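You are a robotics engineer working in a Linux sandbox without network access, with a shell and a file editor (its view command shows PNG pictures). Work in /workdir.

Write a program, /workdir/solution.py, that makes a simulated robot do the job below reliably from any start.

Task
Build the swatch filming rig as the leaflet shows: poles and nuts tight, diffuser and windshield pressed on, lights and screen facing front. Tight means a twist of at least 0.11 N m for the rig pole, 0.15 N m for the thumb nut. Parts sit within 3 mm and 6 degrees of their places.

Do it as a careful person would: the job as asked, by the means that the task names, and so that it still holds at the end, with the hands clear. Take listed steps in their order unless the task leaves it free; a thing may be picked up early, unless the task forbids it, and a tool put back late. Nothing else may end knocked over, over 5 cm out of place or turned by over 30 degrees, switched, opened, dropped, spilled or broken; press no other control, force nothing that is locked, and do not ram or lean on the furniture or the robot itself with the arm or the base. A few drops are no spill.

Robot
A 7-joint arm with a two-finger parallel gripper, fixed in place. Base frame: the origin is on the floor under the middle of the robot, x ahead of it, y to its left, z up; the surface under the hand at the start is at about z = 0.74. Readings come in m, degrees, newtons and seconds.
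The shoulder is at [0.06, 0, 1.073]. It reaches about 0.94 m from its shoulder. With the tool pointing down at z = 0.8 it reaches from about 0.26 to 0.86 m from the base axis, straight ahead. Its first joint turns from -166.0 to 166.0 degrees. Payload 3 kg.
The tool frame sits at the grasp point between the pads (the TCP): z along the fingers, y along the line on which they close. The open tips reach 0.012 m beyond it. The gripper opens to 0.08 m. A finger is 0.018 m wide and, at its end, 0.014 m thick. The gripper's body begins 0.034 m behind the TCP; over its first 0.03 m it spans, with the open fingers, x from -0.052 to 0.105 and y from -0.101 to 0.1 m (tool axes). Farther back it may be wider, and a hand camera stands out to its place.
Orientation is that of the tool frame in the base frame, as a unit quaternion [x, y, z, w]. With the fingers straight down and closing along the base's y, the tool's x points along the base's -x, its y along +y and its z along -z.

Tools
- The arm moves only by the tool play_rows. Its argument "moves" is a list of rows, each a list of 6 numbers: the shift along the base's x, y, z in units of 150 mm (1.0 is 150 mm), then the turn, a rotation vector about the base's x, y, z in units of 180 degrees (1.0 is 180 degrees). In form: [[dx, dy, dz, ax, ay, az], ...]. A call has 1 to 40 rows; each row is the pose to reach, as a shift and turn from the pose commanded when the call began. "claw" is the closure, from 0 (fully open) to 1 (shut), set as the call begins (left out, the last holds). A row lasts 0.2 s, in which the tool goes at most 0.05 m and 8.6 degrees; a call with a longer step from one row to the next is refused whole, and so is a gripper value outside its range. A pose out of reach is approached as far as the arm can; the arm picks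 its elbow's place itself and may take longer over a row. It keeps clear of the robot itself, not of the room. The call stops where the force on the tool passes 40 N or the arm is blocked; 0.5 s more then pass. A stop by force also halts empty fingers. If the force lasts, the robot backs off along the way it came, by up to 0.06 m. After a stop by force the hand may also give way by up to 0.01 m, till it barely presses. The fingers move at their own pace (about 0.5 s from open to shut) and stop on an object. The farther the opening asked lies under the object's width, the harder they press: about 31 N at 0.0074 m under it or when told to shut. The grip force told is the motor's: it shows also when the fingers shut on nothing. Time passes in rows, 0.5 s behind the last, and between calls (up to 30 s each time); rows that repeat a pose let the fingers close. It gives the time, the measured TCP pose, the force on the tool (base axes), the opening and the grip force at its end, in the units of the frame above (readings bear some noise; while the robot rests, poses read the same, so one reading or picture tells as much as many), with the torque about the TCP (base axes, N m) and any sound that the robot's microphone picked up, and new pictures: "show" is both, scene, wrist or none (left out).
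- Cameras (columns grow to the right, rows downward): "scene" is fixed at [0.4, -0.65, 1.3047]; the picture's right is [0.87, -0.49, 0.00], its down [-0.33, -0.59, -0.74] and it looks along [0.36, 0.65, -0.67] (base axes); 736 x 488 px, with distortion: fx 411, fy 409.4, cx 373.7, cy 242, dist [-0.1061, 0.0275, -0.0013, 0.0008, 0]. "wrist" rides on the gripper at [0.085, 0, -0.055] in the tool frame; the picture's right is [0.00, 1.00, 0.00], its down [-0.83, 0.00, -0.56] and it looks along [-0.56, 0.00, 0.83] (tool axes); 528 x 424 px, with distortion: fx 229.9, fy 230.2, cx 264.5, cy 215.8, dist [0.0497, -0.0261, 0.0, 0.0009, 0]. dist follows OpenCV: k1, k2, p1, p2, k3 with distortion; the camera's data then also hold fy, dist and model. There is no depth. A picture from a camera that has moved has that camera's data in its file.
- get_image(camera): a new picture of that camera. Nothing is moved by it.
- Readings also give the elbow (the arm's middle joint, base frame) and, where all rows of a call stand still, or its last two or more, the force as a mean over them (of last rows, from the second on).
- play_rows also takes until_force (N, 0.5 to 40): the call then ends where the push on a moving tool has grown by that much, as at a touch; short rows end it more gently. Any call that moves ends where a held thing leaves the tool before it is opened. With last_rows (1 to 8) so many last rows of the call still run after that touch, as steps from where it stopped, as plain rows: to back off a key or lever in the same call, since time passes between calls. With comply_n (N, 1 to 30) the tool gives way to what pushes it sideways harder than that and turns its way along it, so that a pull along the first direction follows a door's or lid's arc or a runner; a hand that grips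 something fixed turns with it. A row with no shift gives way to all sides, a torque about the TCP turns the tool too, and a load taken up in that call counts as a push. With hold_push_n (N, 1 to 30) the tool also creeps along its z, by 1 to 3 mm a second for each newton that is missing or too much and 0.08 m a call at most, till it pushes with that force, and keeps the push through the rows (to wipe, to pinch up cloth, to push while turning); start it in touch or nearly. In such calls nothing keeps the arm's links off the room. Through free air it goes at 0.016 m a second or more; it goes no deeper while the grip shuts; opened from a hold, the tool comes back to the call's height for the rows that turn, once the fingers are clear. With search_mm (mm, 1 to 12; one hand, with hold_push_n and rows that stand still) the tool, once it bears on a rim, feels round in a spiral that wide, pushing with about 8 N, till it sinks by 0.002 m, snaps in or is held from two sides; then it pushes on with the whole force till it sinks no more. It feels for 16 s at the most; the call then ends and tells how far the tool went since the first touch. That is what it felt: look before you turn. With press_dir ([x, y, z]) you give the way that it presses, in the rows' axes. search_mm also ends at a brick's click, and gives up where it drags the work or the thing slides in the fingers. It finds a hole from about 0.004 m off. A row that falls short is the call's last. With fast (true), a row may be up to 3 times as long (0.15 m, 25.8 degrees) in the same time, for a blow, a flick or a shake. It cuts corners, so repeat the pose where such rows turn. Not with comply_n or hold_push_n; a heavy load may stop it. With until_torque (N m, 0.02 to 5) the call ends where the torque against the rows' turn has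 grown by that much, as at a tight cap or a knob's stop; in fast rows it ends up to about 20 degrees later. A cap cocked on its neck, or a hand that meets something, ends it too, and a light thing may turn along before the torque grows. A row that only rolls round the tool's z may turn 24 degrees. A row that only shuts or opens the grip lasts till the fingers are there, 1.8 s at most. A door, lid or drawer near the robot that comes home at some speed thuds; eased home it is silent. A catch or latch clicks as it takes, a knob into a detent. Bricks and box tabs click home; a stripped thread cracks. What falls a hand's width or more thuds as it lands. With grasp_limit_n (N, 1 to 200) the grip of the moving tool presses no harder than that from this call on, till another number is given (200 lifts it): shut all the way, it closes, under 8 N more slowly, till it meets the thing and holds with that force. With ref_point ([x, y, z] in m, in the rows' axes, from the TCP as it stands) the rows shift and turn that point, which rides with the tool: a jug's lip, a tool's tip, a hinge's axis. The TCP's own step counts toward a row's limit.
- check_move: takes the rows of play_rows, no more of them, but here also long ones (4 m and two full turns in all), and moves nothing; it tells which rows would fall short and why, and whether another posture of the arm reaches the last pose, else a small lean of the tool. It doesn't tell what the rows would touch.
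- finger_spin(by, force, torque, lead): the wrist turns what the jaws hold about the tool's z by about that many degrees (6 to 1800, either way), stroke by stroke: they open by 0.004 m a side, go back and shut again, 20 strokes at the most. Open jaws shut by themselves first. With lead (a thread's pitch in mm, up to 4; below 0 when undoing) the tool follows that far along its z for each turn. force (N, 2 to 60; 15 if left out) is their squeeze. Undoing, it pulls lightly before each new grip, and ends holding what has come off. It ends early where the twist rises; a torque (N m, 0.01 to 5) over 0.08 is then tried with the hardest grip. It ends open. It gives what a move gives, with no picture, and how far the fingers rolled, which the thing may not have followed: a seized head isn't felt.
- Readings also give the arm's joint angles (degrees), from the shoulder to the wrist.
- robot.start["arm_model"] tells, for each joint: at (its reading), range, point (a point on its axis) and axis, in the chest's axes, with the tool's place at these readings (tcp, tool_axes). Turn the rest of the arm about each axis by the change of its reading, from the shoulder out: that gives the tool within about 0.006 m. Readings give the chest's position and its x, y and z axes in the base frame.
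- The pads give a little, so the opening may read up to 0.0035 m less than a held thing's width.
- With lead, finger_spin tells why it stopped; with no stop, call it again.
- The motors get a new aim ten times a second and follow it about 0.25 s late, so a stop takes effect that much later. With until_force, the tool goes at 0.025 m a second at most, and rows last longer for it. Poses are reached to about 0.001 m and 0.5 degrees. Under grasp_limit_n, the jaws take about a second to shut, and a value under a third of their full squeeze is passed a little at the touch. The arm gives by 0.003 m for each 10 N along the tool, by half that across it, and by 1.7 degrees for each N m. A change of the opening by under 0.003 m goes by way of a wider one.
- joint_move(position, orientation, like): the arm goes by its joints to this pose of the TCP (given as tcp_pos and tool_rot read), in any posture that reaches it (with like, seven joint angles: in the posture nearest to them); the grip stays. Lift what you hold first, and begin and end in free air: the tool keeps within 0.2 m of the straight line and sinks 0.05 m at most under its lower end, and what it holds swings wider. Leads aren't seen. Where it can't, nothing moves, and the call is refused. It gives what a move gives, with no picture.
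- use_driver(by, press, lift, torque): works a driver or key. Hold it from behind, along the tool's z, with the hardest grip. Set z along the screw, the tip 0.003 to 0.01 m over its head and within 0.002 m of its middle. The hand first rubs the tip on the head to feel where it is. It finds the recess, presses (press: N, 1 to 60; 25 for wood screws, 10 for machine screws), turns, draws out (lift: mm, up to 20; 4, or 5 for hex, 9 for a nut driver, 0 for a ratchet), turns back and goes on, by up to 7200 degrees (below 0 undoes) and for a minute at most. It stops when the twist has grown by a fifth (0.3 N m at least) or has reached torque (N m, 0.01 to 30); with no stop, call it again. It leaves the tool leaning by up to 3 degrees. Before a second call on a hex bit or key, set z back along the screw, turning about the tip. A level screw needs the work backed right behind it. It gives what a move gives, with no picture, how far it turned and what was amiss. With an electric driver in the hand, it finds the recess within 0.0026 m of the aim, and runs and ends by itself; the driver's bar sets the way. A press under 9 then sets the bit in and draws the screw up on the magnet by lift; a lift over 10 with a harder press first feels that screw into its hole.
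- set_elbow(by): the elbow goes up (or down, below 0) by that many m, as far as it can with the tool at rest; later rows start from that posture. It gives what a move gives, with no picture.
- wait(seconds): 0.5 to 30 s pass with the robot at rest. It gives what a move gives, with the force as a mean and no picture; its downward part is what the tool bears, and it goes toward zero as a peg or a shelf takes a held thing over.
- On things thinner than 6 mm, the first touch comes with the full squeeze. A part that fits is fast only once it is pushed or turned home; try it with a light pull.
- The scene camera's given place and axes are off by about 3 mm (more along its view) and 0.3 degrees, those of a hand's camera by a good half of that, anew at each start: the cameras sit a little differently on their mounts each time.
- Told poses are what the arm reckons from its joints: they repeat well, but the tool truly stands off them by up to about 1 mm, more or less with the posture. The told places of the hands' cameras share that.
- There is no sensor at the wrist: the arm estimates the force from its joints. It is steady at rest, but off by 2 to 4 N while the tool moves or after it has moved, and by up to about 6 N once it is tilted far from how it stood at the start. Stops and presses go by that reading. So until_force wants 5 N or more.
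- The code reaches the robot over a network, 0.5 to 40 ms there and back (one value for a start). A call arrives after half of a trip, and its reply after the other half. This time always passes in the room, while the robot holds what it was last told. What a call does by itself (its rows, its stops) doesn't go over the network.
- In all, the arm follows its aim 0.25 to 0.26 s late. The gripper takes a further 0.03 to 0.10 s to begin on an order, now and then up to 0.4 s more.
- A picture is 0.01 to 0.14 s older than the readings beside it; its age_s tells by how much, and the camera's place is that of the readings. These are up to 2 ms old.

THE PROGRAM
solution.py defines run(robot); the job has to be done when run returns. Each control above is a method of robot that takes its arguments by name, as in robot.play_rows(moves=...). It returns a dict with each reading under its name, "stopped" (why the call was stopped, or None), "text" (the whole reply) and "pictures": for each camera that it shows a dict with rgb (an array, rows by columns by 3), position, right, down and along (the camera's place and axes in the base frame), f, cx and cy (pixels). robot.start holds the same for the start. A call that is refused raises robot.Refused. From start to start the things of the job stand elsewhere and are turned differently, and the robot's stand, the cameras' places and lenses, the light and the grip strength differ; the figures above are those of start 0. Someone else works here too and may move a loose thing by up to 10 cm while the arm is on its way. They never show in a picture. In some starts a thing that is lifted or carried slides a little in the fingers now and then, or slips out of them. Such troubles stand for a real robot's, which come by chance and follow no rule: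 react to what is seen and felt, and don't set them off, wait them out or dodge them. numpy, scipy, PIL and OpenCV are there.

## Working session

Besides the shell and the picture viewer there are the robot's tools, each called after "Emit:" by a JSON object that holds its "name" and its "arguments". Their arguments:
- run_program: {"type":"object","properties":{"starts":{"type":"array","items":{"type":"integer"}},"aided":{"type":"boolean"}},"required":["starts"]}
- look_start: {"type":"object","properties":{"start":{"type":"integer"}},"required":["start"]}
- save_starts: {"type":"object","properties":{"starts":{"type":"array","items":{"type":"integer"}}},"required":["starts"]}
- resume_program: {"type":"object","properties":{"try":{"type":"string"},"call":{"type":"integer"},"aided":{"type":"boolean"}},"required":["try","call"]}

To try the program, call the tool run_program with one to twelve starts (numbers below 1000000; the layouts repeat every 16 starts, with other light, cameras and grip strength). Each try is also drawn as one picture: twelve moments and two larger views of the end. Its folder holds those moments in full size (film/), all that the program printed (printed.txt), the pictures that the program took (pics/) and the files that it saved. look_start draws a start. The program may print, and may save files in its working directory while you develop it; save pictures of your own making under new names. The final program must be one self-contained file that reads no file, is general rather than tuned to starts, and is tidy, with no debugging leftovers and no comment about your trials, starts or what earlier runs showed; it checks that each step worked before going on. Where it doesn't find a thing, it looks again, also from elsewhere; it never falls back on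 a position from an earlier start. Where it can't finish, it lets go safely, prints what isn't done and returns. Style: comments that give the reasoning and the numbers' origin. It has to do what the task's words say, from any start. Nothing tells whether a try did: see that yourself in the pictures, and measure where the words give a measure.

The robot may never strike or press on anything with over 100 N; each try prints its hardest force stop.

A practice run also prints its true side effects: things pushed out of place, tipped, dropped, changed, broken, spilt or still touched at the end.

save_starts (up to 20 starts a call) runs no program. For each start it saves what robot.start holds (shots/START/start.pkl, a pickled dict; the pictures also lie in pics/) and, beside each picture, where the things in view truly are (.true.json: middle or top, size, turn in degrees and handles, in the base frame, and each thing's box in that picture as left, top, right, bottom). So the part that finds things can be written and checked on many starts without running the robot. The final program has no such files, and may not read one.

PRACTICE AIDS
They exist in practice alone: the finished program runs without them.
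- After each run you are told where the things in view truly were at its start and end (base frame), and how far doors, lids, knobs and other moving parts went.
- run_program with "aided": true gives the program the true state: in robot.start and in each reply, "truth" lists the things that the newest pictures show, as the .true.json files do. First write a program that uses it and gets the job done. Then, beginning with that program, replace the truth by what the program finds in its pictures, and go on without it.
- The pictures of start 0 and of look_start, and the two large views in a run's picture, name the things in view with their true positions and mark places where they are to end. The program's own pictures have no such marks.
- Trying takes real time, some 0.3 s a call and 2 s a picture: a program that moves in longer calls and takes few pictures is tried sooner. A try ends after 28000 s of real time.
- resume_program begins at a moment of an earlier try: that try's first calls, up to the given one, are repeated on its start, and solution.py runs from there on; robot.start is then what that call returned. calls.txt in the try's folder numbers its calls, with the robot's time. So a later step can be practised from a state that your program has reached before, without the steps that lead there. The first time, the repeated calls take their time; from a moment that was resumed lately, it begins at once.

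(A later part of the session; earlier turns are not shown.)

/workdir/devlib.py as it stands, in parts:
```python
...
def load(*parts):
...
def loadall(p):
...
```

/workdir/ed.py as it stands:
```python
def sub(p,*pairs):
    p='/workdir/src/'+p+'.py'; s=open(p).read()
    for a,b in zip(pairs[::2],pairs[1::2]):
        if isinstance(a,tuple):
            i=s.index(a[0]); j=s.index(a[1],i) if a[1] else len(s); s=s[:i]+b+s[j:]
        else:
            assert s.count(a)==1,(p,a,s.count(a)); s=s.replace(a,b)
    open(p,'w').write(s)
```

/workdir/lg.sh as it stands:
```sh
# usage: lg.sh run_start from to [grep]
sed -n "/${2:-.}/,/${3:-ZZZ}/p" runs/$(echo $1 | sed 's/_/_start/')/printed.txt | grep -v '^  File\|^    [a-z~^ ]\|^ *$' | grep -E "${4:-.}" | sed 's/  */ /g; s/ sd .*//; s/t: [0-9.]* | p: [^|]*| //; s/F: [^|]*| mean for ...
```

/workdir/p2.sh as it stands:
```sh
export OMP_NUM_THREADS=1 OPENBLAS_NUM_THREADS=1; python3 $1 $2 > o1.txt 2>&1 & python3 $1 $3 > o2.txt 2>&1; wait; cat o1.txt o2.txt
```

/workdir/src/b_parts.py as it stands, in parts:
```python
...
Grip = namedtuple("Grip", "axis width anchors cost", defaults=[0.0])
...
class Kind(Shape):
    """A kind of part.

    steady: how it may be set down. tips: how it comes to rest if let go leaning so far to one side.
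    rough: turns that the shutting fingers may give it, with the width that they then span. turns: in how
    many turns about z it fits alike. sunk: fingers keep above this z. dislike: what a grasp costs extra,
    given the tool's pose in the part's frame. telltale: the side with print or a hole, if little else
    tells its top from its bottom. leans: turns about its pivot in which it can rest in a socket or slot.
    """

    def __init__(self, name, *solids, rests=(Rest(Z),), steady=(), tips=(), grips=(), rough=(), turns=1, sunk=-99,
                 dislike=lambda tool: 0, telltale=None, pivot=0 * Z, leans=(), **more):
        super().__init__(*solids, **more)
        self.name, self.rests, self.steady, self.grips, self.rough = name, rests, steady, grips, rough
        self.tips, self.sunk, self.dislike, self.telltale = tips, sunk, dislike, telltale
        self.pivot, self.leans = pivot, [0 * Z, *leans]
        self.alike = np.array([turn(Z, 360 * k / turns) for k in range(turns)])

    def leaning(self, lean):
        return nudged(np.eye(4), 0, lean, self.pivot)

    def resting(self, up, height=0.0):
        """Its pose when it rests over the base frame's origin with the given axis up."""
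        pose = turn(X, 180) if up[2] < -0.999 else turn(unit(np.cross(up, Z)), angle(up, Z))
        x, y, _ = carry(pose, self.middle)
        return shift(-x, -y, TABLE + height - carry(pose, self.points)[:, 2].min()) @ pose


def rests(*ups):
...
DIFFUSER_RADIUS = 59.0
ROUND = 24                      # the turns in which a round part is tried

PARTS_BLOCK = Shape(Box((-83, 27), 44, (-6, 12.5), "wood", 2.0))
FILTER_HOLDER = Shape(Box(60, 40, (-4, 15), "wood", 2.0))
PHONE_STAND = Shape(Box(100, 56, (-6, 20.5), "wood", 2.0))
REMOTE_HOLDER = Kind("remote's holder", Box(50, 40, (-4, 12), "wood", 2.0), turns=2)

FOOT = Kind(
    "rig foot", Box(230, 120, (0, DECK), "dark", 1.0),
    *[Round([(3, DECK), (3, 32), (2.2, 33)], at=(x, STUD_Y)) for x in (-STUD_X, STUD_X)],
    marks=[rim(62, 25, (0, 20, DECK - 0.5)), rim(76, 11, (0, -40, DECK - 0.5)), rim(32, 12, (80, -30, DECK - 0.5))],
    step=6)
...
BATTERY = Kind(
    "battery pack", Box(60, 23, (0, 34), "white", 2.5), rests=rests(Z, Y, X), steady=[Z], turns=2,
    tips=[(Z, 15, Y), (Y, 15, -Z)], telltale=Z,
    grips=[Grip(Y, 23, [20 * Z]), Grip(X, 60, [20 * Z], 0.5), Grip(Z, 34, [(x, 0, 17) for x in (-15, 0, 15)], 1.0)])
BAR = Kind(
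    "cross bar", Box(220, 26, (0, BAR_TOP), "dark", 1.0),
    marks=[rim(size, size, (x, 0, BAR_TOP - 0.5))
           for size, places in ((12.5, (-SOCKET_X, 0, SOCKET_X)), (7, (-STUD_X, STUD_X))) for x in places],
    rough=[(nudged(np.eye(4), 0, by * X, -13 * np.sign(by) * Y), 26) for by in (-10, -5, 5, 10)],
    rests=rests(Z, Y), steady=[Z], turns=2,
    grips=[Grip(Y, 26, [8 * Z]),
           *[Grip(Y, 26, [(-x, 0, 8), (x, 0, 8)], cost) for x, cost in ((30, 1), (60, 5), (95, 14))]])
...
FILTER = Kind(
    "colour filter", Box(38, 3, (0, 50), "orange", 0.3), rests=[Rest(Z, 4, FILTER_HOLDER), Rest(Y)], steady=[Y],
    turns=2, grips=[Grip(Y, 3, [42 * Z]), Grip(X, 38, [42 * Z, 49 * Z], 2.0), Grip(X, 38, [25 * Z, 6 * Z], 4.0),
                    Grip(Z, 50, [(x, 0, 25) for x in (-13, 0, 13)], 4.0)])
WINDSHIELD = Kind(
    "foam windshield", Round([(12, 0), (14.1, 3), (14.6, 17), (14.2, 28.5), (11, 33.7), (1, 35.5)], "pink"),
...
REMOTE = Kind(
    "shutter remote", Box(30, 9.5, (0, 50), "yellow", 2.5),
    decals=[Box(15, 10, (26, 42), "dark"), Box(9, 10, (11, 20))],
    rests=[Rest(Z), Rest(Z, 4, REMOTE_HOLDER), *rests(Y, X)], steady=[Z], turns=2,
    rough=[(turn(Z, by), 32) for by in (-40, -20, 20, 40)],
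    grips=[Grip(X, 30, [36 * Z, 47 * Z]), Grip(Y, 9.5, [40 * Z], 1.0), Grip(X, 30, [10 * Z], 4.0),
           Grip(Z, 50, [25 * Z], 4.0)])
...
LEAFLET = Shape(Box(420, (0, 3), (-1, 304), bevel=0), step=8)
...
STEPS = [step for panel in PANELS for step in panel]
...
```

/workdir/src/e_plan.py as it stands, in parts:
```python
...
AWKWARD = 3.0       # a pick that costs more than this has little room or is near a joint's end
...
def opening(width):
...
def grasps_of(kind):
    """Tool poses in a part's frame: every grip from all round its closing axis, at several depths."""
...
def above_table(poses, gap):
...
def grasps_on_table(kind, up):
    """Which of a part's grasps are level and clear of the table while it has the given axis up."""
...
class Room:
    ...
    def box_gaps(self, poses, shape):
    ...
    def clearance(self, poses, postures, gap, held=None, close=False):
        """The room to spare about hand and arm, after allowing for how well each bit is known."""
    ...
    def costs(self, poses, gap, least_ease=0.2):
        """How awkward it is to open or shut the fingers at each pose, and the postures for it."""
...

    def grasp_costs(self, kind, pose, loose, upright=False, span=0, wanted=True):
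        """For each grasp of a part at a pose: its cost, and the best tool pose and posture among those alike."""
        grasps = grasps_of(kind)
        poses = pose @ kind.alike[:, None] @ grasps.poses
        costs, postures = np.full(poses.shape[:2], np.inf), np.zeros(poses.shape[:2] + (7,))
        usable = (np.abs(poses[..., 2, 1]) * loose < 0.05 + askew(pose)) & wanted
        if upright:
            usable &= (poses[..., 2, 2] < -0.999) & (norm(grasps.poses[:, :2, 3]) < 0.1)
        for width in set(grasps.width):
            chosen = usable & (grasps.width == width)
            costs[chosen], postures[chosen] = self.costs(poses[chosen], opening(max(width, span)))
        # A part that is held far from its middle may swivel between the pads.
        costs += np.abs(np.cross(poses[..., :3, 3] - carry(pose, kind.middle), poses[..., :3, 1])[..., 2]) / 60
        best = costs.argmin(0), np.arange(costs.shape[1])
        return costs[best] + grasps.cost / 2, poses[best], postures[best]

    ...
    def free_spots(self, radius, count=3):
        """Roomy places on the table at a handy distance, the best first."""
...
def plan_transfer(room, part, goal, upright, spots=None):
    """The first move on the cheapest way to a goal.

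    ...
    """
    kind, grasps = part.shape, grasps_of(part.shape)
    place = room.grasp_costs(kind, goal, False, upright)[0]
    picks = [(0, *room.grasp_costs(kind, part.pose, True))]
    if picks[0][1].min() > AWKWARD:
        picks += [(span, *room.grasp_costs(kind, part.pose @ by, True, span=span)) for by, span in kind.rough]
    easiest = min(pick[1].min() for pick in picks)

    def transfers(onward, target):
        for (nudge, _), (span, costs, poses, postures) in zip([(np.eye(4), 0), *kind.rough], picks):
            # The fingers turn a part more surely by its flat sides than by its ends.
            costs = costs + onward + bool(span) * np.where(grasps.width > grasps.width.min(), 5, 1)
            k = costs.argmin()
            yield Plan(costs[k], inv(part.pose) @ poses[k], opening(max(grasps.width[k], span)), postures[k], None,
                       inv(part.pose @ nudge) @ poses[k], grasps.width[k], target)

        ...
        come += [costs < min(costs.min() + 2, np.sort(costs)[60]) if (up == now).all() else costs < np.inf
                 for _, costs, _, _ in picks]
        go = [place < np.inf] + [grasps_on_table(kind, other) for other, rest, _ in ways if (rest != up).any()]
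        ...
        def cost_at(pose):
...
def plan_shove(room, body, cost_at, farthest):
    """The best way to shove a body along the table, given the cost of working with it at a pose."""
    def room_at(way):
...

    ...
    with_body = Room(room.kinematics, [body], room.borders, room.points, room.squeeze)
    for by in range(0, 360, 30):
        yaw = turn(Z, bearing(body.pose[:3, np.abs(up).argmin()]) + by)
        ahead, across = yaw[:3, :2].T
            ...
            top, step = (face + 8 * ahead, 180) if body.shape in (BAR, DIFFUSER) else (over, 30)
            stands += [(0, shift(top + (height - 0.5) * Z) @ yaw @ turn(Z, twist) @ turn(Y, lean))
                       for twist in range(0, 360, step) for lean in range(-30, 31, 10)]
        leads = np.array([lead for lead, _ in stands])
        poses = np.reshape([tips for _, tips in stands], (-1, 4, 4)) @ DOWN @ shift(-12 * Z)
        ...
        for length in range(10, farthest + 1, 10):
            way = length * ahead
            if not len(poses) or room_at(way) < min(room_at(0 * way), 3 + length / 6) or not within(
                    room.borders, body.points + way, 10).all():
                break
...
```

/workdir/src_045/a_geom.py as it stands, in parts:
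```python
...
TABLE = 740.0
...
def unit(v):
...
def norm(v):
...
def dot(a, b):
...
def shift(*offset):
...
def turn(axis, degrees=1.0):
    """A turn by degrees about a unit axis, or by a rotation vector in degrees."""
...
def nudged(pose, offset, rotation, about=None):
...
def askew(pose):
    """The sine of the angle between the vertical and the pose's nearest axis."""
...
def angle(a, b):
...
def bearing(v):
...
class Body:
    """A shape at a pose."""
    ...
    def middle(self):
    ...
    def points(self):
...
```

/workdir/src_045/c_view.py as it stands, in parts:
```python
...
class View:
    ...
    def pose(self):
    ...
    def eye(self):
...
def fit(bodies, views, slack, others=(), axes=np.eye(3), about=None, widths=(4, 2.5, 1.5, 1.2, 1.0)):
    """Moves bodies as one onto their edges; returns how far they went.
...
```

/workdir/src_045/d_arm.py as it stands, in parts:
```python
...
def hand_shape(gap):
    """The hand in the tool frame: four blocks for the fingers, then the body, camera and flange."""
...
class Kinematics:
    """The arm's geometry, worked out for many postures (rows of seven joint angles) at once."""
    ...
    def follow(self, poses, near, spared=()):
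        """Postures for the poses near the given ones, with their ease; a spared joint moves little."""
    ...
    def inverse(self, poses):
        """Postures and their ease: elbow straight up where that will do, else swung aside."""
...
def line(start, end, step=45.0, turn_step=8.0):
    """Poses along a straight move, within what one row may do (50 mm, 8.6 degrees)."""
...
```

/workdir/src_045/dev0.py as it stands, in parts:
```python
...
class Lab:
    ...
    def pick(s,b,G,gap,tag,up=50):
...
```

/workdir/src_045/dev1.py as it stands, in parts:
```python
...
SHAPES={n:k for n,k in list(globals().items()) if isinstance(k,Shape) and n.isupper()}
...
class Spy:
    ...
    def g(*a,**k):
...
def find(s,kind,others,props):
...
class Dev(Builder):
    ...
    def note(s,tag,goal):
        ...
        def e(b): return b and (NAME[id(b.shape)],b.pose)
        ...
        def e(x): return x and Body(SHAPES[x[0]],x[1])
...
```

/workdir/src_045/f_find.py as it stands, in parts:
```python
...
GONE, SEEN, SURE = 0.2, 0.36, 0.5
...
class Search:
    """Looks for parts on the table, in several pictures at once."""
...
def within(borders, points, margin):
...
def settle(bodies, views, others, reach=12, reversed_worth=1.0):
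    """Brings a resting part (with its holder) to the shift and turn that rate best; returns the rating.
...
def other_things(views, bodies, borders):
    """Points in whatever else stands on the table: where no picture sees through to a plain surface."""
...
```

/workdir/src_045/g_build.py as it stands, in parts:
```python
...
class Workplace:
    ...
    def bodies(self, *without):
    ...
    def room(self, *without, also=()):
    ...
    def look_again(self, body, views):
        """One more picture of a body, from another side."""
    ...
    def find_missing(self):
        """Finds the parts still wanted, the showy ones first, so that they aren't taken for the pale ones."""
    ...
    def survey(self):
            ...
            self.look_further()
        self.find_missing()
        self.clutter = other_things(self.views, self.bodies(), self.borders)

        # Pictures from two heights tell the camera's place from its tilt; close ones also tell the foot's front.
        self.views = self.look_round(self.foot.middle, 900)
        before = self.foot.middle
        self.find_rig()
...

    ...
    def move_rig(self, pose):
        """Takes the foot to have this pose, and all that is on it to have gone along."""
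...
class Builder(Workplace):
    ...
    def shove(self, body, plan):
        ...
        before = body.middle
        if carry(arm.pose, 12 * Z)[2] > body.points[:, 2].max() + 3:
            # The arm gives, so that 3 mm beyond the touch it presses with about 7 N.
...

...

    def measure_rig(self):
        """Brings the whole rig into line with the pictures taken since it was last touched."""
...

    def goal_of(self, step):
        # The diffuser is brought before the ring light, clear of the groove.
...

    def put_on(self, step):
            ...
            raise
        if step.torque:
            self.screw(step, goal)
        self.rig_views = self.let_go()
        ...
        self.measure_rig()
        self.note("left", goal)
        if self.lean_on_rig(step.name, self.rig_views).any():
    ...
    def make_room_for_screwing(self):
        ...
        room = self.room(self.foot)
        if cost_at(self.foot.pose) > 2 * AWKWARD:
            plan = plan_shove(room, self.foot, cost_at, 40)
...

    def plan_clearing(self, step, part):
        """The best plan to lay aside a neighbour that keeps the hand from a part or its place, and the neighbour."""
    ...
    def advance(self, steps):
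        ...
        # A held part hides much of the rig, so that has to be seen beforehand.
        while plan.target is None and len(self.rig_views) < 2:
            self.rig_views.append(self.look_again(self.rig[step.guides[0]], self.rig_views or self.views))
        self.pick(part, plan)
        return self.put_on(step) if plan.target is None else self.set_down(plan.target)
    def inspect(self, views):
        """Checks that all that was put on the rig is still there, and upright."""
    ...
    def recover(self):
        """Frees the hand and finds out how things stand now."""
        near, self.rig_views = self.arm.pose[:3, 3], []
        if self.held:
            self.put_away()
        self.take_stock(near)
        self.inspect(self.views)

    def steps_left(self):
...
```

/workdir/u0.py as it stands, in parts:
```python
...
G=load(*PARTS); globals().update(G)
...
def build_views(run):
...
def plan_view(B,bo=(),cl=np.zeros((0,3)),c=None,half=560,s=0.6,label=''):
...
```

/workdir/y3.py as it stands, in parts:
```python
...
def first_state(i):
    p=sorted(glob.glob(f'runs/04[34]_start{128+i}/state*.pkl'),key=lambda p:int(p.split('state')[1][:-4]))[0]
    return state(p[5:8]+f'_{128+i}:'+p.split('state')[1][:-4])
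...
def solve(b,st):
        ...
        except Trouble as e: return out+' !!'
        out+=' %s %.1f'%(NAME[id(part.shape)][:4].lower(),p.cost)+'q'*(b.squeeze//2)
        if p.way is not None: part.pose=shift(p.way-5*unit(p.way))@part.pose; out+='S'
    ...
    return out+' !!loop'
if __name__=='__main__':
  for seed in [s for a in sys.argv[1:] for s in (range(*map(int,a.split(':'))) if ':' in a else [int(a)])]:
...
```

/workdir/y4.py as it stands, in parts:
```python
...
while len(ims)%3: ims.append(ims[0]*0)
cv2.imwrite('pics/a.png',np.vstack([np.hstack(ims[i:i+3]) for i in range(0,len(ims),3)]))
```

```bash
cd /workdir && sh lg.sh 046_145 "STEP battery pack 1" "RECOVER 288" "pick|FIND|Trying|TRUE|DROP|set " 150; echo; sh lg.sh 046_131 "RECOVER 706" ZZZ "pick|on rig|Trying|TRUE" 120 | head; echo;  sh lg.sh 046_140 "DROP colour" "RECOVER 594" "pick|FIND|Trying|TRUE|DROP" 130
```

```text
 FIND battery pack 4 0.55 (([ 722., -556., 757.]), 2, array([-0., -0., 1.]), 1)
 FIND battery pack 6 0.55 (([ 722., -557., 757.]), 3, array([-0., -0., 1.]), 1)
Trying again: the hand can't get at the battery pack or its place.
 pick phone 146 cost 24.2 tilt 8 gap 80 [ -0. -0. 140.] [-31. 55. 0. 62. 4. 56. -33.] None [540. 280. 740.]
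 set 168 [-0.01 0.33 -0.05] [ 0.01 0.04 -0.26] F: [-0.8, -0.7, 0.8] | gap: 0.0738
 set true-goal [-0. 0. 8.] 120.0 0 ('foot', ([ 0.59, -0.79, -0.64]), -90.0, 0)
 TRUE MOVE 171 phone [ 749. -398. 819.] [540. 280. 813.] 0 tcp [543. 282. 904.]
 pick battery pack 173 cost 20.7 tilt 38 gap 72 [ 0. 14. 22.] [ -31. 83. -11. 38. -30. 42. -104.] None [ 360. -480. 740.]
DROP battery pack 191 17 [-4. 16. -0.]
Trying again: the battery pack slipped out of the grip.
 FIND foam windshield 4 0.37 (([ 670., -371., 754.]), -70, array([ 1., -0., 0.]), 1)
 FIND foam windshield 8 0.51 (([ 672., -377., 758.]), 0, array([-0., 0., 1.]), 1)
 FIND battery pack 8 0.54 (([ 722., -557., 757.]), 2, array([ 0., -0., 1.]), 1)
 TRUE MOVE 217 foam windshield [ 671. -377. 757.] [ 583. -356. 757.] 0 tcp [ 708. -378. 819.]
 FIND foam windshield 10 0.36 (([ 672., -377., 758.]), 0, array([ 0., -0., 1.]), 1)
 FIND foam windshield 14 0.29 (([ 583., -356., 758.]), 0, array([0., 0., 1.]), 1)
 FIND foam windshield 18 0.46 (([ 583., -356., 758.]), 0, array([0., 0., 1.]), 1)
 FIND foam windshield 20 0.81 (([ 583., -356., 758.]), 0, array([0., 0., 1.]), 1)
 FIND battery pack 22 0.52 (([ 722., -557., 757.]), 2, array([-0., 0., 1.]), 1)
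 FIND battery pack 4 0.58 (([ 721., -557., 757.]), 2, array([ 0., -0., 1.]), 1)
 FIND battery pack 6 0.51 (([ 723., -557., 757.]), 2, array([ 0., -0., 1.]), 1)
Trying again: the hand can't get at the battery pack or its place.
 FIND battery pack 4 0.55 (([ 723., -557., 757.]), 2, array([-0., -0., 1.]), 1)
 FIND battery pack 6 0.54 (([ 723., -557., 757.]), 2, array([-0., -0., 1.]), 1)
Trying again: the hand can't get at the battery pack or its place.

 on rig 714 battery pack [0.] 0
 on rig 716 battery pack [0.35] 1
 on rig 716 left pole [0.1] 1
 on rig 720 left pole [0.14] 1
 on rig 722 left pole [0.15] 2
Trying again: the left pole isn't in its place.
Trying again: the rig pole is nowhere to be seen.

DROP colour filter 388 20 [-17. 16. -0.]
Trying again: the colour filter slipped out of the grip.
 TRUE MOVE 394 colour filter [756. 358. 769.] [810. 304. 742.] 90 tcp [ 705. 367. 1060.]
 FIND colour filter 4 0.46 (([810., 304., 742.]), -22, array([0., 1., 0.]), 1)
 FIND colour filter 8 0.46 (([810., 304., 742.]), -22, array([0., 1., 0.]), 1)
 FIND colour filter 12 0.49 (([810., 303., 742.]), -23, array([0., 1., 0.]), 1)
 FIND foam windshield 12 0.72 (([622., 46., 758.]), 0, array([-0., -0., 1.]), 1)
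 FIND colour filter 14 0.54 (([810., 303., 742.]), -22, array([0., 1., 0.]), 1)
 FIND foam windshield 16 0.71 (([622., 47., 758.]), 0, array([ 0., -0., 1.]), 1)
 pick foam windshield 437 cost 0.0 tilt 0 gap 40 [ 0. 0. 23.] [ 5. 34. -0. 122. -0. 24. -85.] None False
 TRUE MOVE 466 foam windshield [622. 47. 757.] [599. 555. 905.] 0 tcp [599. 555. 935.]
 pick phone 471 cost 18.5 tilt 38 gap 80 [ 0. -2. 136.] [12. 61. 2. 57. 41. 46. 99.] None [600. 140. 740.]
 TRUE MOVE 495 phone [867. 251. 819.] [599. 140. 813.] 0 tcp [616. 140. 896.]
 pick colour filter 497 cost 14.6 tilt 20 gap 23 [-4. 19. 23.] [ 27. 78. -1. 39. -21. 60. -91.] [-33.11 -25.84 0. ] False
 TRUE MOVE 514 colour filter [810. 304. 742.] [781. 281. 742.] 90 tcp [773. 291. 778.]
 FIND colour filter 4 0.41 (([781., 280., 742.]), 158, array([-0., 1., 0.]), 1)
 FIND colour filter 8 0.44 (([781., 280., 742.]), -22, array([ 0., 1., -0.]), 1)
 FIND colour filter 12 0.44 (([781., 280., 742.]), -22, array([ 0., 1., -0.]), 1)
 FIND colour filter 14 0.53 (([780., 280., 742.]), -22, array([-0., 1., -0.]), 1)
Trying again: the hand can't get at the colour filter or its place.
 FIND colour filter 4 0.43 (([781., 280., 742.]), -22, array([ 0., 1., -0.]), 1)
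 FIND colour filter 8 0.44 (([781., 280., 742.]), -22, array([ 0., 1., -0.]), 1)
 FIND colour filter 12 0.44 (([781., 280., 742.]), -22, array([ 0., 1., -0.]), 1)
 FIND colour filter 14 0.57 (([781., 280., 742.]), 158, array([-0., 1., 0.]), 1)
Trying again: the hand can't get at the colour filter or its place.
```

```bash
cd /workdir && cat > y5.py <<'E'
from y3 import *
def saved(a):
    d=pickle.load(open('runs/'+a.replace('_','_start').replace(':','/state')+'.pkl','rb')); e=lambda x:Body(SHAPES[x[0]],x[1])
    K=Kinematics.__new__(Kinematics); K.__dict__=d['kin']; b=G['Builder'].__new__(G['Builder'])
    b.kinematics,b.borders,b.clutter,b.squeeze,b.laid_aside,b.whim=K,d['borders'],d['clutter'],0,[],0*Z
    b.rig={n:e(x) for n,x in d['rig'].items()}; b.loose=list(map(e,d['loose'])); b.fixtures=list(map(e,d['fix'])); b.take_stock=lambda *a:None
    return b
CASES=[('046_145:134',BATTERY),('046_145:264',BATTERY),('046_145:784',FILTER),('046_151:835',REMOTE),('046_131:651',FILTER),('046_140:594',FILTER),('046_140:1020',REMOTE),('046_142:706',FILTER)]
if __name__=='__main__':
  ims=[]
  for a,k in CASES:
    b=saved(a); part=[x for x in b.loose if x.shape is k][0]; im=plan_view(b.bodies(part),b.borders,b.clutter,part.middle,160,1.0,f'{a} {k.name}')
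    c=part.middle; print(a,c.round(),part.pose[2,:3],norm(c[:2]-b.kinematics.shoulder[:2]).round())
    for p in part.points: cv2.circle(im,(int((c[1]-p[1]+160)),int((c[0]-p[0]+160))),1,(0,150,0),-1)
    u=unit(b.kinematics.shoulder[:2]-c[:2]); cv2.line(im,(160,160),(int(160-150*u[1]),int(160-150*u[0])),(0,200,200))
    ims.append(cv2.copyMakeBorder(im,1,1,1,1,0))
  cv2.imwrite('pics/a.png',np.vstack([np.hstack(ims[i:i+4]) for i in range(0,len(ims),4)]))
E
python3 y5.py
```

```text
046_145:134 [ 722. -557.  757.] [-0. -0.  1.] 865.0
046_145:264 [ 723. -557.  757.] [ 0. -0.  1.] 866.0
046_145:784 [ 782. -287.  741.] [ 0.  1. -0.] 777.0
046_151:835 [889. 274. 745.] [-0.  1.  0.] 873.0
046_131:651 [ 770. -288.  751.] [-0.    0.92 -0.39] 766.0
046_140:594 [781. 280. 742.] [-0.  1.  0.] 773.0
046_140:1020 [767. 416. 745.] [-0.  1. -0.] 820.0
046_142:706 [ 771. -506.  741.] [ 0.  1. -0.] 873.0
```

View /workdir/pics/a.png

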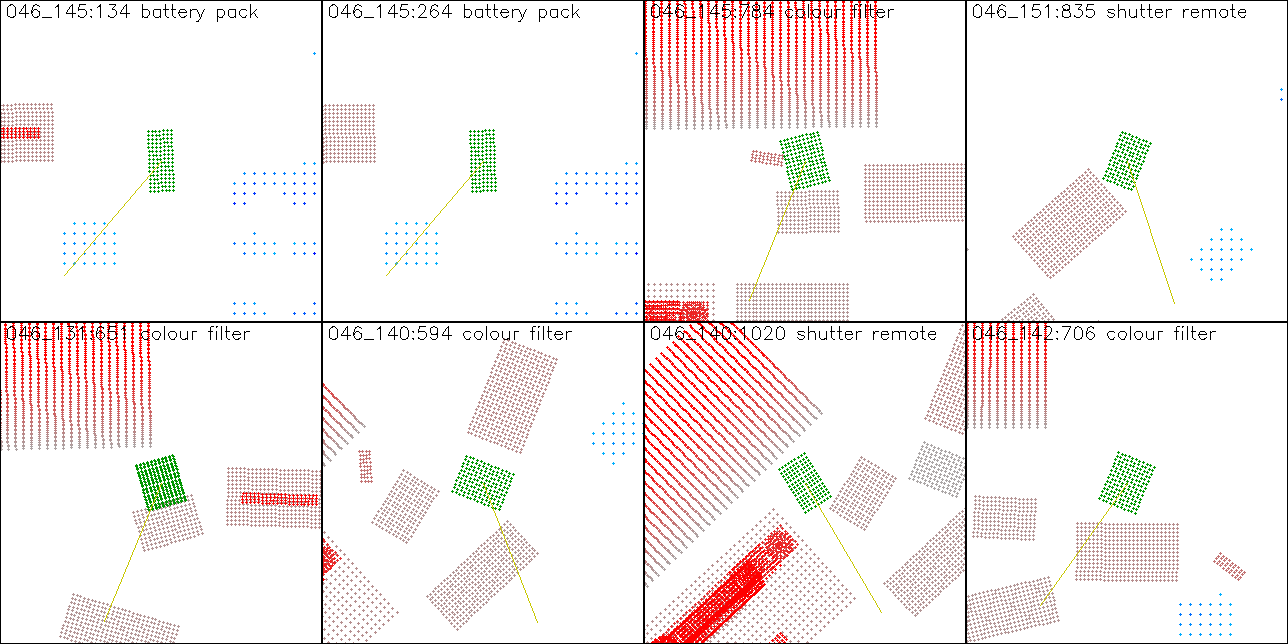

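```bash
cd /workdir && python3 k4.py 3 046_131:716,720,722; sh lg.sh 046_131 "DROP battery" "STEP cross" "pick|FIND|Trying|TRUE|DROP|STEP" 130 | head -12;  sh lg.sh 046_151 "pick micro" "RECOVER 420" "pick|peg|Trying|slide" 130 | head -12
```

```text
DROP battery pack 97 36 [-3. 10. -0.]
Trying again: the battery pack slipped out of the grip.
 TRUE MOVE 103 battery pack [ 546. -552. 757.] [ 559. -526. 757.] 0 tcp [ 543. -542. 1060.]
 FIND battery pack 4 0.54 (([ 558., -527., 757.]), 97, array([0., 0., 1.]), 1)
 FIND battery pack 6 0.55 (([ 559., -527., 757.]), 96, array([-0., 0., 1.]), 1)
 pick rig foot 114 cost 2.1 tilt 0 gap 80 [ 0. 79. 19.] [ -13. 19. 0. 158. 0. 3. -112.] [ 8.37 -49.29 0. ] False
 TRUE MOVE 133 rig foot [ 433. -158. 756.] [ 439. -190. 756.] 0 tcp [ 426. -118. 796.]
STEP battery pack 143 295.5 07:57:34
 pick battery pack 147 cost 0.5 tilt 0 gap 35 [ 0. 0. 32.] [-47. 54. 0. 80. -0. 45. 37.] None False
 TRUE MOVE 174 battery pack [ 559. -526. 757.] [ 435. -171. 769.] 0 tcp [ 436. -171. 809.]
STEP left pole 178 343.9 07:58:12
 pick rig pole 178 cost 4.7 tilt 0 gap 34 [ 0. 0. 67.] [ 22. 18. -0. 143. -0. 19. 97.] None False
 pick microphone 404 cost 7.7 tilt 37 gap 33 [ 8. 0. 36.] [ 36. 41. -4. 109. 130. 12. 42.] None False
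 slide microphone 0.39 0.36 / 0.36 0.42 way 6.3 [-0.1 -0. 2.1] [-0. -7.5 0. ]
 peg 420 true 42.0 est 44
Trying again: the microphone can't be placed as it is held.
 pick microphone 464 cost 6.8 tilt 45 gap 33 [ 8. 0. 36.] [106. 38. -28. 126. 150. 31. 35.] None False
 slide microphone 0.48 0.48 / 0.44 0.45 way 0.4 [-0.1 -0. 0.1] [-0. 0.5 0. ]
 peg 483 true 86.0 est 87
 slide microphone 0.49 0.49 / 0.47 0.47 way 0.7 [-0.1 -0. -0.1] [-0. -0.9 0. ]
 peg 490 true 81.0 est 78
 pick colour filter 504 cost 0.9 tilt 0 gap 15 [-0. 0. 51.] [ 30. 59. -0. 67. -0. 54. -98.] None False
Trying again: the colour filter slipped out of the grip.
 pick colour filter 551 cost 0.9 tilt 0 gap 15 [-0. 0. 51.] [ 30. 60. -0. 67. -0. 54. -99.] None False
```

View /workdir/pics/a.png

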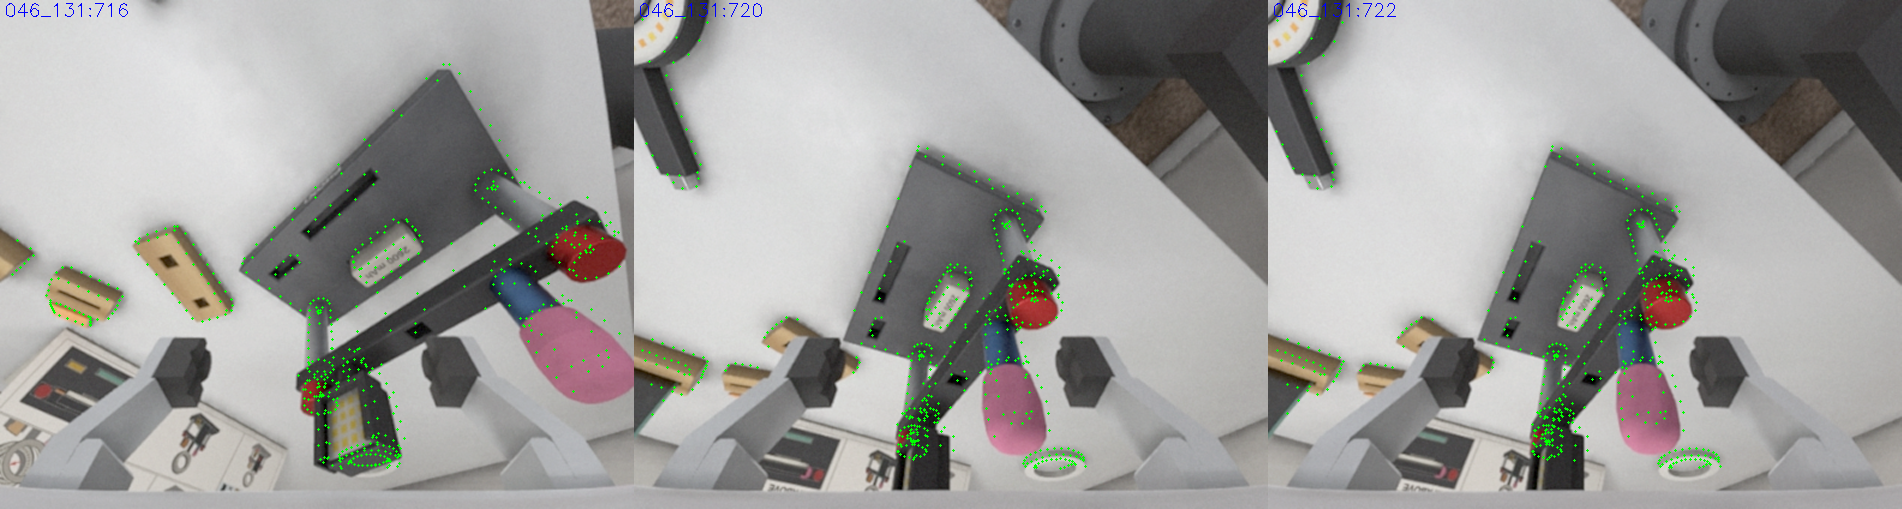

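```bash
cd /workdir && cat > e1.py <<'E'
from ed import sub
sub('g_build',('    def measure_rig(self):','    def goal_of'),'''    def measure_rig(self, anew=False):
        """Brings the whole rig into line with the pictures taken since it was last touched.

        anew: it may have been dragged, or was last seen from afar, and is sought over a cm or so.
        """
        foot = Body(FOOT, shift(*self.foot.pose[:2, 3], TABLE) @ turn(Z, bearing(self.foot.pose[:3, 0])))
        if anew:
            settle([foot], self.rig_views, self.bodies(self.foot))
        self.move_rig(foot.pose)
        fit(list(self.rig.values()), self.rig_views, (3, 3, 0.4, 0, 0, 2), self.bodies())

    def look_at_rig(self):
        self.rig_views = []
        for body in (self.foot, self.rig.get("cross bar", self.foot)):
            self.rig_views.append(self.look_again(body, self.rig_views or self.views))
        self.measure_rig(anew=True)

''',('        if step.torque:\n            foot = Body','        self.note("left"'),'        self.measure_rig(anew=bool(step.torque))\n',
('        while plan.target is None and len','        self.pick(part, plan)'),'''        if plan.target is None and len(self.rig_views) < 2:
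            self.look_at_rig()
''','''        near, self.rig_views = self.arm.pose[:3, 3], []
''','''        near = self.arm.pose[:3, 3]
''','''        self.inspect(self.views)
''','''        self.look_at_rig()
        self.inspect(self.views + self.rig_views)
''',('        if cost_at(self.foot.pose) > 2','    def plan_clearing'),'''        cost = cost_at(self.foot.pose)
        if np.isinf(cost) or cost > 2 * AWKWARD and FOOT not in self.laid_aside:
            plan = plan_shove(room, self.foot, cost_at, 40)
            if plan.cost < cost:
                self.shove(self.foot, plan)
                self.laid_aside.append(FOOT)

''')
sub('b_parts','''    rough: turns that the shutting fingers may give it, with the width that they then span. turns: in how
''','''    rough: turns about the vertical that the shutting fingers may give it as it rests. turns: in how
''','''    rough=[(nudged(np.eye(4), 0, by * X, -13 * np.sign(by) * Y), 26) for by in (-10, -5, 5, 10)],
''','','''    rough=[(turn(Z, by), 32) for by in (-40, -20, 20, 40)],
''','','''*rests(Y, X)], steady=[Z], turns=2,''','''*rests(Y, X)], steady=[Z], turns=2, rough=SWIVELS,''',
'(Y, 15, -Z)], telltale=Z,','(Y, 15, -Z)], telltale=Z, rough=SWIVELS,',
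('    turns=2, grips=[Grip(Y, 3, [42','WINDSHIELD = '),'''    grips=[Grip(Y, 3, [42 * Z]), Grip(X, 38, [42 * Z, 49 * Z], 2.0), Grip(X, 38, [25 * Z, 6 * Z], 4.0),
           Grip(Z, 50, [(x, 0, 25) for x in (-13, 0, 13)], 4.0)], turns=2, rough=SWIVELS)
''','''ROUND = 24                      # the turns in which a round part is tried
''','''ROUND = 24                      # the turns in which a round part is tried
SWIVELS = -40, -20, 20, 40
''','''    def resting(self, up''','''    def nudges(self, up):
        """Yields moves that the shutting fingers may give it, with the least width that they have to span."""
        level = [axis for axis in np.eye(3) if abs(dot(axis, up)) < 0.5]
        narrow, wide = sorted(np.ptp(self.points @ axis) for axis in level)
        # Beyond about half the angle of its diagonal, a block may jam between the pads instead of turning.
        for by in (by for by in self.rough if abs(by) < 0.6 * np.degrees(np.arctan(wide / narrow))):
            nudge = nudged(np.eye(4), 0, by * up, self.middle)
            yield nudge, min(np.ptp(self.points @ nudge[:3, :3] @ axis) for axis in level) + 3
        if self is BAR:
            yield from [(nudged(np.eye(4), 0, by * X, -13 * np.sign(by) * Y), 26) for by in (-10, -5, 5, 10)]

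    def resting(self, up''')
sub('e_plan','''    picks = [(0, *room.grasp_costs(kind, part.pose, True))]
    if picks[0][1].min() > AWKWARD:
        picks += [(span, *room.grasp_costs(kind, part.pose @ by, True, span=span)) for by, span in kind.rough]
    easiest = min(pick[1].min() for pick in picks)
''','''    picks = [(*room.grasp_costs(kind, part.pose, True), np.eye(4), 0)]
    if picks[0][0].min() > AWKWARD and askew(part.pose) < 0.1:
        picks += [(*room.grasp_costs(kind, part.pose @ nudge, True, span=span), nudge, span)
                  for nudge, span in kind.nudges(part.pose[2, :3])]
    easiest = min(costs.min() for costs, *_ in picks)
''','''        for (nudge, _), (span, costs, poses, postures) in zip([(np.eye(4), 0), *kind.rough], picks):
''','''        for costs, poses, postures, nudge, span in picks:
''','for _, costs, _, _ in picks]','for costs, *_ in picks]',
'''poses[k], opening(max(grasps.width[k], span)), postures[k], None,
''','''poses[k], room.gap_for(grasps.width[k], span), postures[k], None,
''','''self.costs(poses[chosen], opening(max(width, span)))''','''self.costs(poses[chosen], gap)''',
'''            chosen = usable & (grasps.width == width)
''','''            chosen, gap = usable & (grasps.width == width), self.gap_for(width, span) if loose else opening(width)
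''','''    def grasp_costs(self''','''    def gap_for(self, *widths):
        return opening(max(widths) - 1.5 * self.squeeze)

    def grasp_costs(self''','for by in range(0, 360, 30):\n        yaw = turn(Z, bearing(body','for by in range(0, 360, 15 if room.squeeze else 30):\n        yaw = turn(Z, bearing(body',
('            stands += [(0, shift(top','        leads = np'),'''            # Leaning fingers hang lower with their corners.
            stands += [(0, shift(top + (height - 3 + abs(lean) / 6.5) * Z) @ yaw @ turn(Z, twist) @ turn(Y, lean))
                       for twist in range(0, 360, step) for lean in range(-48, 49, 12)]
''','min(room_at(0 * way), 3 + length / 6) or not within(\n                    room.borders, body.points + way, 10).all():','margin or not within(room.borders, body.points + way, 10).all():',
'''            way = length * ahead
''','''            way, margin = length * ahead, min(room_at(0 * Z), 3 + length / 6 * (not room.squeeze))
''')
sub('g_build','body.points[:, 2].max() + 3:','body.points[:, 2].max() + 2:')
E
PYTHONPATH=. python3 e1.py; cat > y6.py <<'E'
from y5 import *
for i in map(int,sys.argv[1:]):
    a,k=CASES[i]; t=time.time(); b=saved(a); print(a,solve(b,[s for s in STEPS if s.kind is k][0]),'%.0fs'%(time.time()-t),flush=True)
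E
sed -i "s/+'q'\*(b.squeeze\/\/2)$/+'q'*(b.squeeze\/\/2)+('r%.0f'%norm(rotvec(p.grasp@inv(p.tool))) if p.grasp is not None and not np.allclose(p.grasp,p.tool) else '')+'w%s\/%.0f'%(p.width or '',angle((part.pose@p.tool)[:3,2],-Z))/" y3.py; timeout 570 sh p2.sh y6.py "0 2 4 6" "1 3 5 7"
```

```text
046_145:134  batt 19.3r20w60/30> batt 7.4w60/45 7s
046_145:784  remo 19.7w30.0/7> filt 13.1w/12S filt 12.2qw/12S filt 24.5w38/0 45s
046_131:651  !! 36s
046_140:1020  remo 55.9qw/36S !! 47s
046_145:264  batt 17.6r20w60/30> batt 7.4w60/45 8s
046_151:835  !! 50s
046_140:594  !! 37s
046_142:706  !! 29s
```

```bash
cd /workdir && cat > e1.py <<'E'
from ed import sub
sub('b_parts','''    rough: turns about the vertical that the shutting fingers may give it as it rests. turns: in how
''','''    rough: turns that the shutting fingers may give it, with the width that they then span. turns: in how
''','''    rests=rests(Z, Y), steady=[Z], turns=2,
''','''    rough=[(nudged(np.eye(4), 0, by * X, -13 * np.sign(by) * Y), 26) for by in (-10, -5, 5, 10)],
    rests=rests(Z, Y), steady=[Z], turns=2,
''','''turns=2, rough=SWIVELS,
''','''turns=2,
    rough=[(turn(Z, by), 32) for by in (-40, -20, 20, 40)],
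''','telltale=Z, rough=SWIVELS,','telltale=Z,','turns=2, rough=SWIVELS)','turns=2)','SWIVELS = -40, -20, 20, 40\n','',
('    def nudges(self','    def resting('),'')
sub('e_plan',' and askew(part.pose) < 0.1:',':','''nudge, span)
                  for nudge, span in kind.nudges(part.pose[2, :3])]''','''by, span) for by, span in kind.rough]''','part.pose @ nudge, True, span=span','part.pose @ by, True, span=span')
sub('g_build','''        self.find_missing()
        self.clutter =''','''        self.find_missing()
        if all(body.shape is not REMOTE_HOLDER for body in self.fixtures):
            # Unknown things are given a wide berth, which this holder doesn't need if it stands empty somewhere.
            rating, holder = Search(self.views, self.borders, [leaflet]).find(REMOTE_HOLDER, self.bodies(), [])
            self.fixtures += holder * bool(rating > SEEN)
        self.clutter =''')
E
PYTHONPATH=. python3 e1.py; cat > y7.py <<'E'
from y3 import *
for i in range(*map(int,sys.argv[1].split(':'))):
    B,bo,cl,K=first_state(i)
    if any(b.shape is REMOTE_HOLDER for b in B): print(i,'known'); continue
    import u0
    S=loadall(glob.glob(f'runs/04[34]_start{128+i}/shots.pkl')[0])[:20]; m=pickle.load(open(glob.glob(f'runs/04[34]_start{128+i}/state*.pkl')[0],'rb'))
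    for c in S: c['mount']=m['told']@m['error']
    u0.loadall=lambda p:S; V=build_views('x'); t=time.time()
    r,h=Search(V,bo,[b for b in B if b.shape is LEAFLET]).find(REMOTE_HOLDER,B,[])
    c2=other_things(V,B+h,bo)
    print(i,'%.2f'%r,h and (h[0].middle.round(),round(bearing(h[0].pose[:3,0])),(norm(cl-h[0].middle)<70).sum(),(norm(c2-h[0].middle)<70).sum()),'%.0fs'%(time.time()-t),flush=True)
E
sh p2.sh y7.py 0:8 8:16 | sed 's/np.int64//g'; cat > y8.py <<'E'
from y5 import *
b=saved('046_145:134'); h=Body(REMOTE_HOLDER,shift(637,-480,0)@turn(Z,-84)@REMOTE_HOLDER.resting(Z)); b.fixtures.append(h); b.clutter=b.clutter[norm(b.clutter-h.middle)>70]
print(solve(b,STEPS[0]))
b=saved('046_140:594'); p=[x for x in b.loose if x.shape is FILTER][0]; st=[s for s in STEPS if s.kind is FILTER][0]
for b.squeeze in (0,4):
    r=b.room(p); c=r.grasp_costs(FILTER,p.pose,True)[0]; pl=r.grasp_costs(FILTER,b.goal_of(st),False)[0]; ok=grasps_on_table(FILTER,Y)
    print(c.min(),pl.min(),pl[ok].min(),r.free_spots(FILTER.radius))
E
python3 y8.py
```

```text
0 0.58 (array([ 637., -385.,  748.]), 89, (43), (0)) 6s
1 0.60 (array([ 638., -485.,  748.]), 89, (52), (0)) 5s
2 0.61 (array([865., 179., 748.]), 135, (44), (0)) 4s
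3 0.61 (array([ 638., -485.,  748.]), 91, (51), (0)) 6s
4 0.61 (array([829., 144., 748.]), 135, (41), (0)) 5s
5 0.56 (array([794., 178., 748.]), 134, (44), (0)) 4s
6 0.66 (array([ 637., -436.,  748.]), 90, (40), (0)) 5s
7 0.61 (array([794., 179., 748.]), 135, (41), (0)) 5s
8 0.65 (array([ 638., -435.,  748.]), 90, (52), (0)) 5s
9 0.62 (array([865., 108., 748.]), 134, (48), (0)) 5s
10 0.61 (array([833., 145., 748.]), 135, (52), (0)) 5s
11 0.45 (array([ 637., -383.,  748.]), 86, (41), (0)) 5s
12 0.64 (array([830., 143., 748.]), 135, (42), (0)) 5s
13 0.60 (array([ 638., -586.,  748.]), 91, (54), (0)) 5s
14 0.62 (array([ 638., -586.,  748.]), 91, (61), (0)) 5s
15 0.62 (array([794., 179., 748.]), 135, (44), (0)) 5s
 phon 24.2qw74/8> batt 20.8qw60/38> batt 7.4w60/45
3.8918769783639586 0.3534451222044421 inf [array([260., 520.]), array([400., 440.]), array([500., 340.])]
3.393232192481907 0.3001065332272471 inf [array([260., 520.]), array([400., 440.]), array([500., 340.])]
```

```bash
cd /workdir && cat > y8.py <<'E'
from y5 import *
def why(r,P,gap,n=8):
    K=r.kinematics; P=P[above_table(P,gap)]; q,e=K.inverse(P); rows={}
    for T,qq,ee in zip(P,q,e):
        o=[]
        for back,up in((0,0),(25,0),(25,50)):
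            th=(shift(up*Z)@T@shift(-back*Z))[None]; nq,e2=K.follow(th,qq); o+=[e2.item(),r.clearance(th,nq,gap,close=True).item()]
        key=(round(angle(T[:3,2],-Z)),round(bearing(T[:3,2])),T[2,0]>0); sc=min(o[1::2])
        if key not in rows or sc>rows[key][0]: rows[key]=(sc,np.round(o,1),r.box_gaps(T[None],hand_shape(gap))[0][0].round(),qq.round())
    for k in sorted(rows):
        if rows[k][1][0]>-1: print(k[:2],int(k[2]),*rows[k][1:])
b=saved('046_145:134'); h=Body(REMOTE_HOLDER,shift(638,-485,0)@turn(Z,89)@REMOTE_HOLDER.resting(Z)); b.fixtures.append(h); b.clutter=b.clutter[norm(b.clutter-h.middle)>70]
p=[x for x in b.loose if x.shape is BATTERY][0]; g=grasps_of(BATTERY); r=b.room(p)
why(r,p.pose@g.poses[g.width==23],35); print(b.clutter[norm(b.clutter-p.middle)<130].max(0))
b=saved('046_140:594'); p=[x for x in b.loose if x.shape is FILTER][0]; st=[s for s in STEPS if s.kind is FILTER][0]
why(b.room(p),(b.goal_of(st)@FILTER.alike[:,None]@grasps_of(FILTER).poses[grasps_on_table(FILTER,Y)]).reshape(-1,4,4),50)
E
python3 y8.py | sed 's/  */ /g'
```

```text
(37, 3) 1 [ 0.6 -10.1 0.9 -8.4 1.1 -12.2] [50. 50. 32. 30. -3. -4. 30. 50. 50. 22.] [-45. 79. 3. 43. 41. 38. 104.]
(45, 3) 1 [ 0.5 -11.8 0.9 -11.7 1.1 -9.6] [50. 50. 37. 30. -6. -4. 27. 50. 50. 22.] [-50. 82. 15. 42. 38. 34. 98.]
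(52, 3) 1 [ 0.6 -15.2 1. -15.3 1.2 -9.8] [50. 50. 41. 30. -1. -9. 28. 50. 50. 22.] [-46. 78. 5. 46. 65. 36. 82.]
[ 710. -630. 857.]
(90, 42) 0 [ 0.1 9. 0.1 25. -1. 25. ] [ 2. 2. 15. 15. 41. 57. 51. 54. 50. 50.] [ -6. 51. 45. 105. 162. 49. -202.]
(90, 42) 1 [ 0.4 9. 0.5 6.3 0.1 25. ] [ 2. 2. 15. 15. 41. 57. 51. 50. 50. 50.] [-20. 68. 63. 103. 157. 42. -42.]
```

```bash
cd /workdir && cat > e1.py <<'E'
from ed import sub
sub('e_plan','''        tilt = angle(poses[:, :3, 2], -Z)
''','''        tilt, least_ease = angle(poses[:, :3, 2], -Z), least_ease * (1 - self.squeeze / 6)
''')
E
PYTHONPATH=. python3 e1.py; sed -i '/^b=saved/,$d' y8.py; cat > y9.py <<'E'
from y8 import *
b=saved('046_145:264'); h=Body(REMOTE_HOLDER,shift(638,-485,0)@turn(Z,89)@REMOTE_HOLDER.resting(Z)); b.fixtures.append(h); b.clutter=b.clutter[norm(b.clutter-h.middle)>70]
p=[x for x in b.loose if x.shape is BATTERY][0]; g=grasps_of(BATTERY); r=b.room(p)
why(r,p.pose@g.poses[g.width==60],72); print(solve(b,STEPS[0]))
E
python3 y9.py | sed 's/  */ /g' & python3 y6.py 5; wait
```

```text
(45, -88) 1 [ 0.3 -14.2 0.8 -1.2 1. 25. ] [50. 50. 50. 35. 32. 53. 28. 37. 50. 16.] [ -22. 87. -37. 37. -8. 38. -104.]
(53, -88) 1 [ 0.4 -14.2 0.8 0.3 1. 25. ] [50. 50. 50. 32. 26. 27. 18. 50. 50. -1.] [-33. 83. -4. 38. -61. 43. -83.]
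 !!
046_140:594  filt 31.4qw50/0> filt 20.6qw38/0 38s
```

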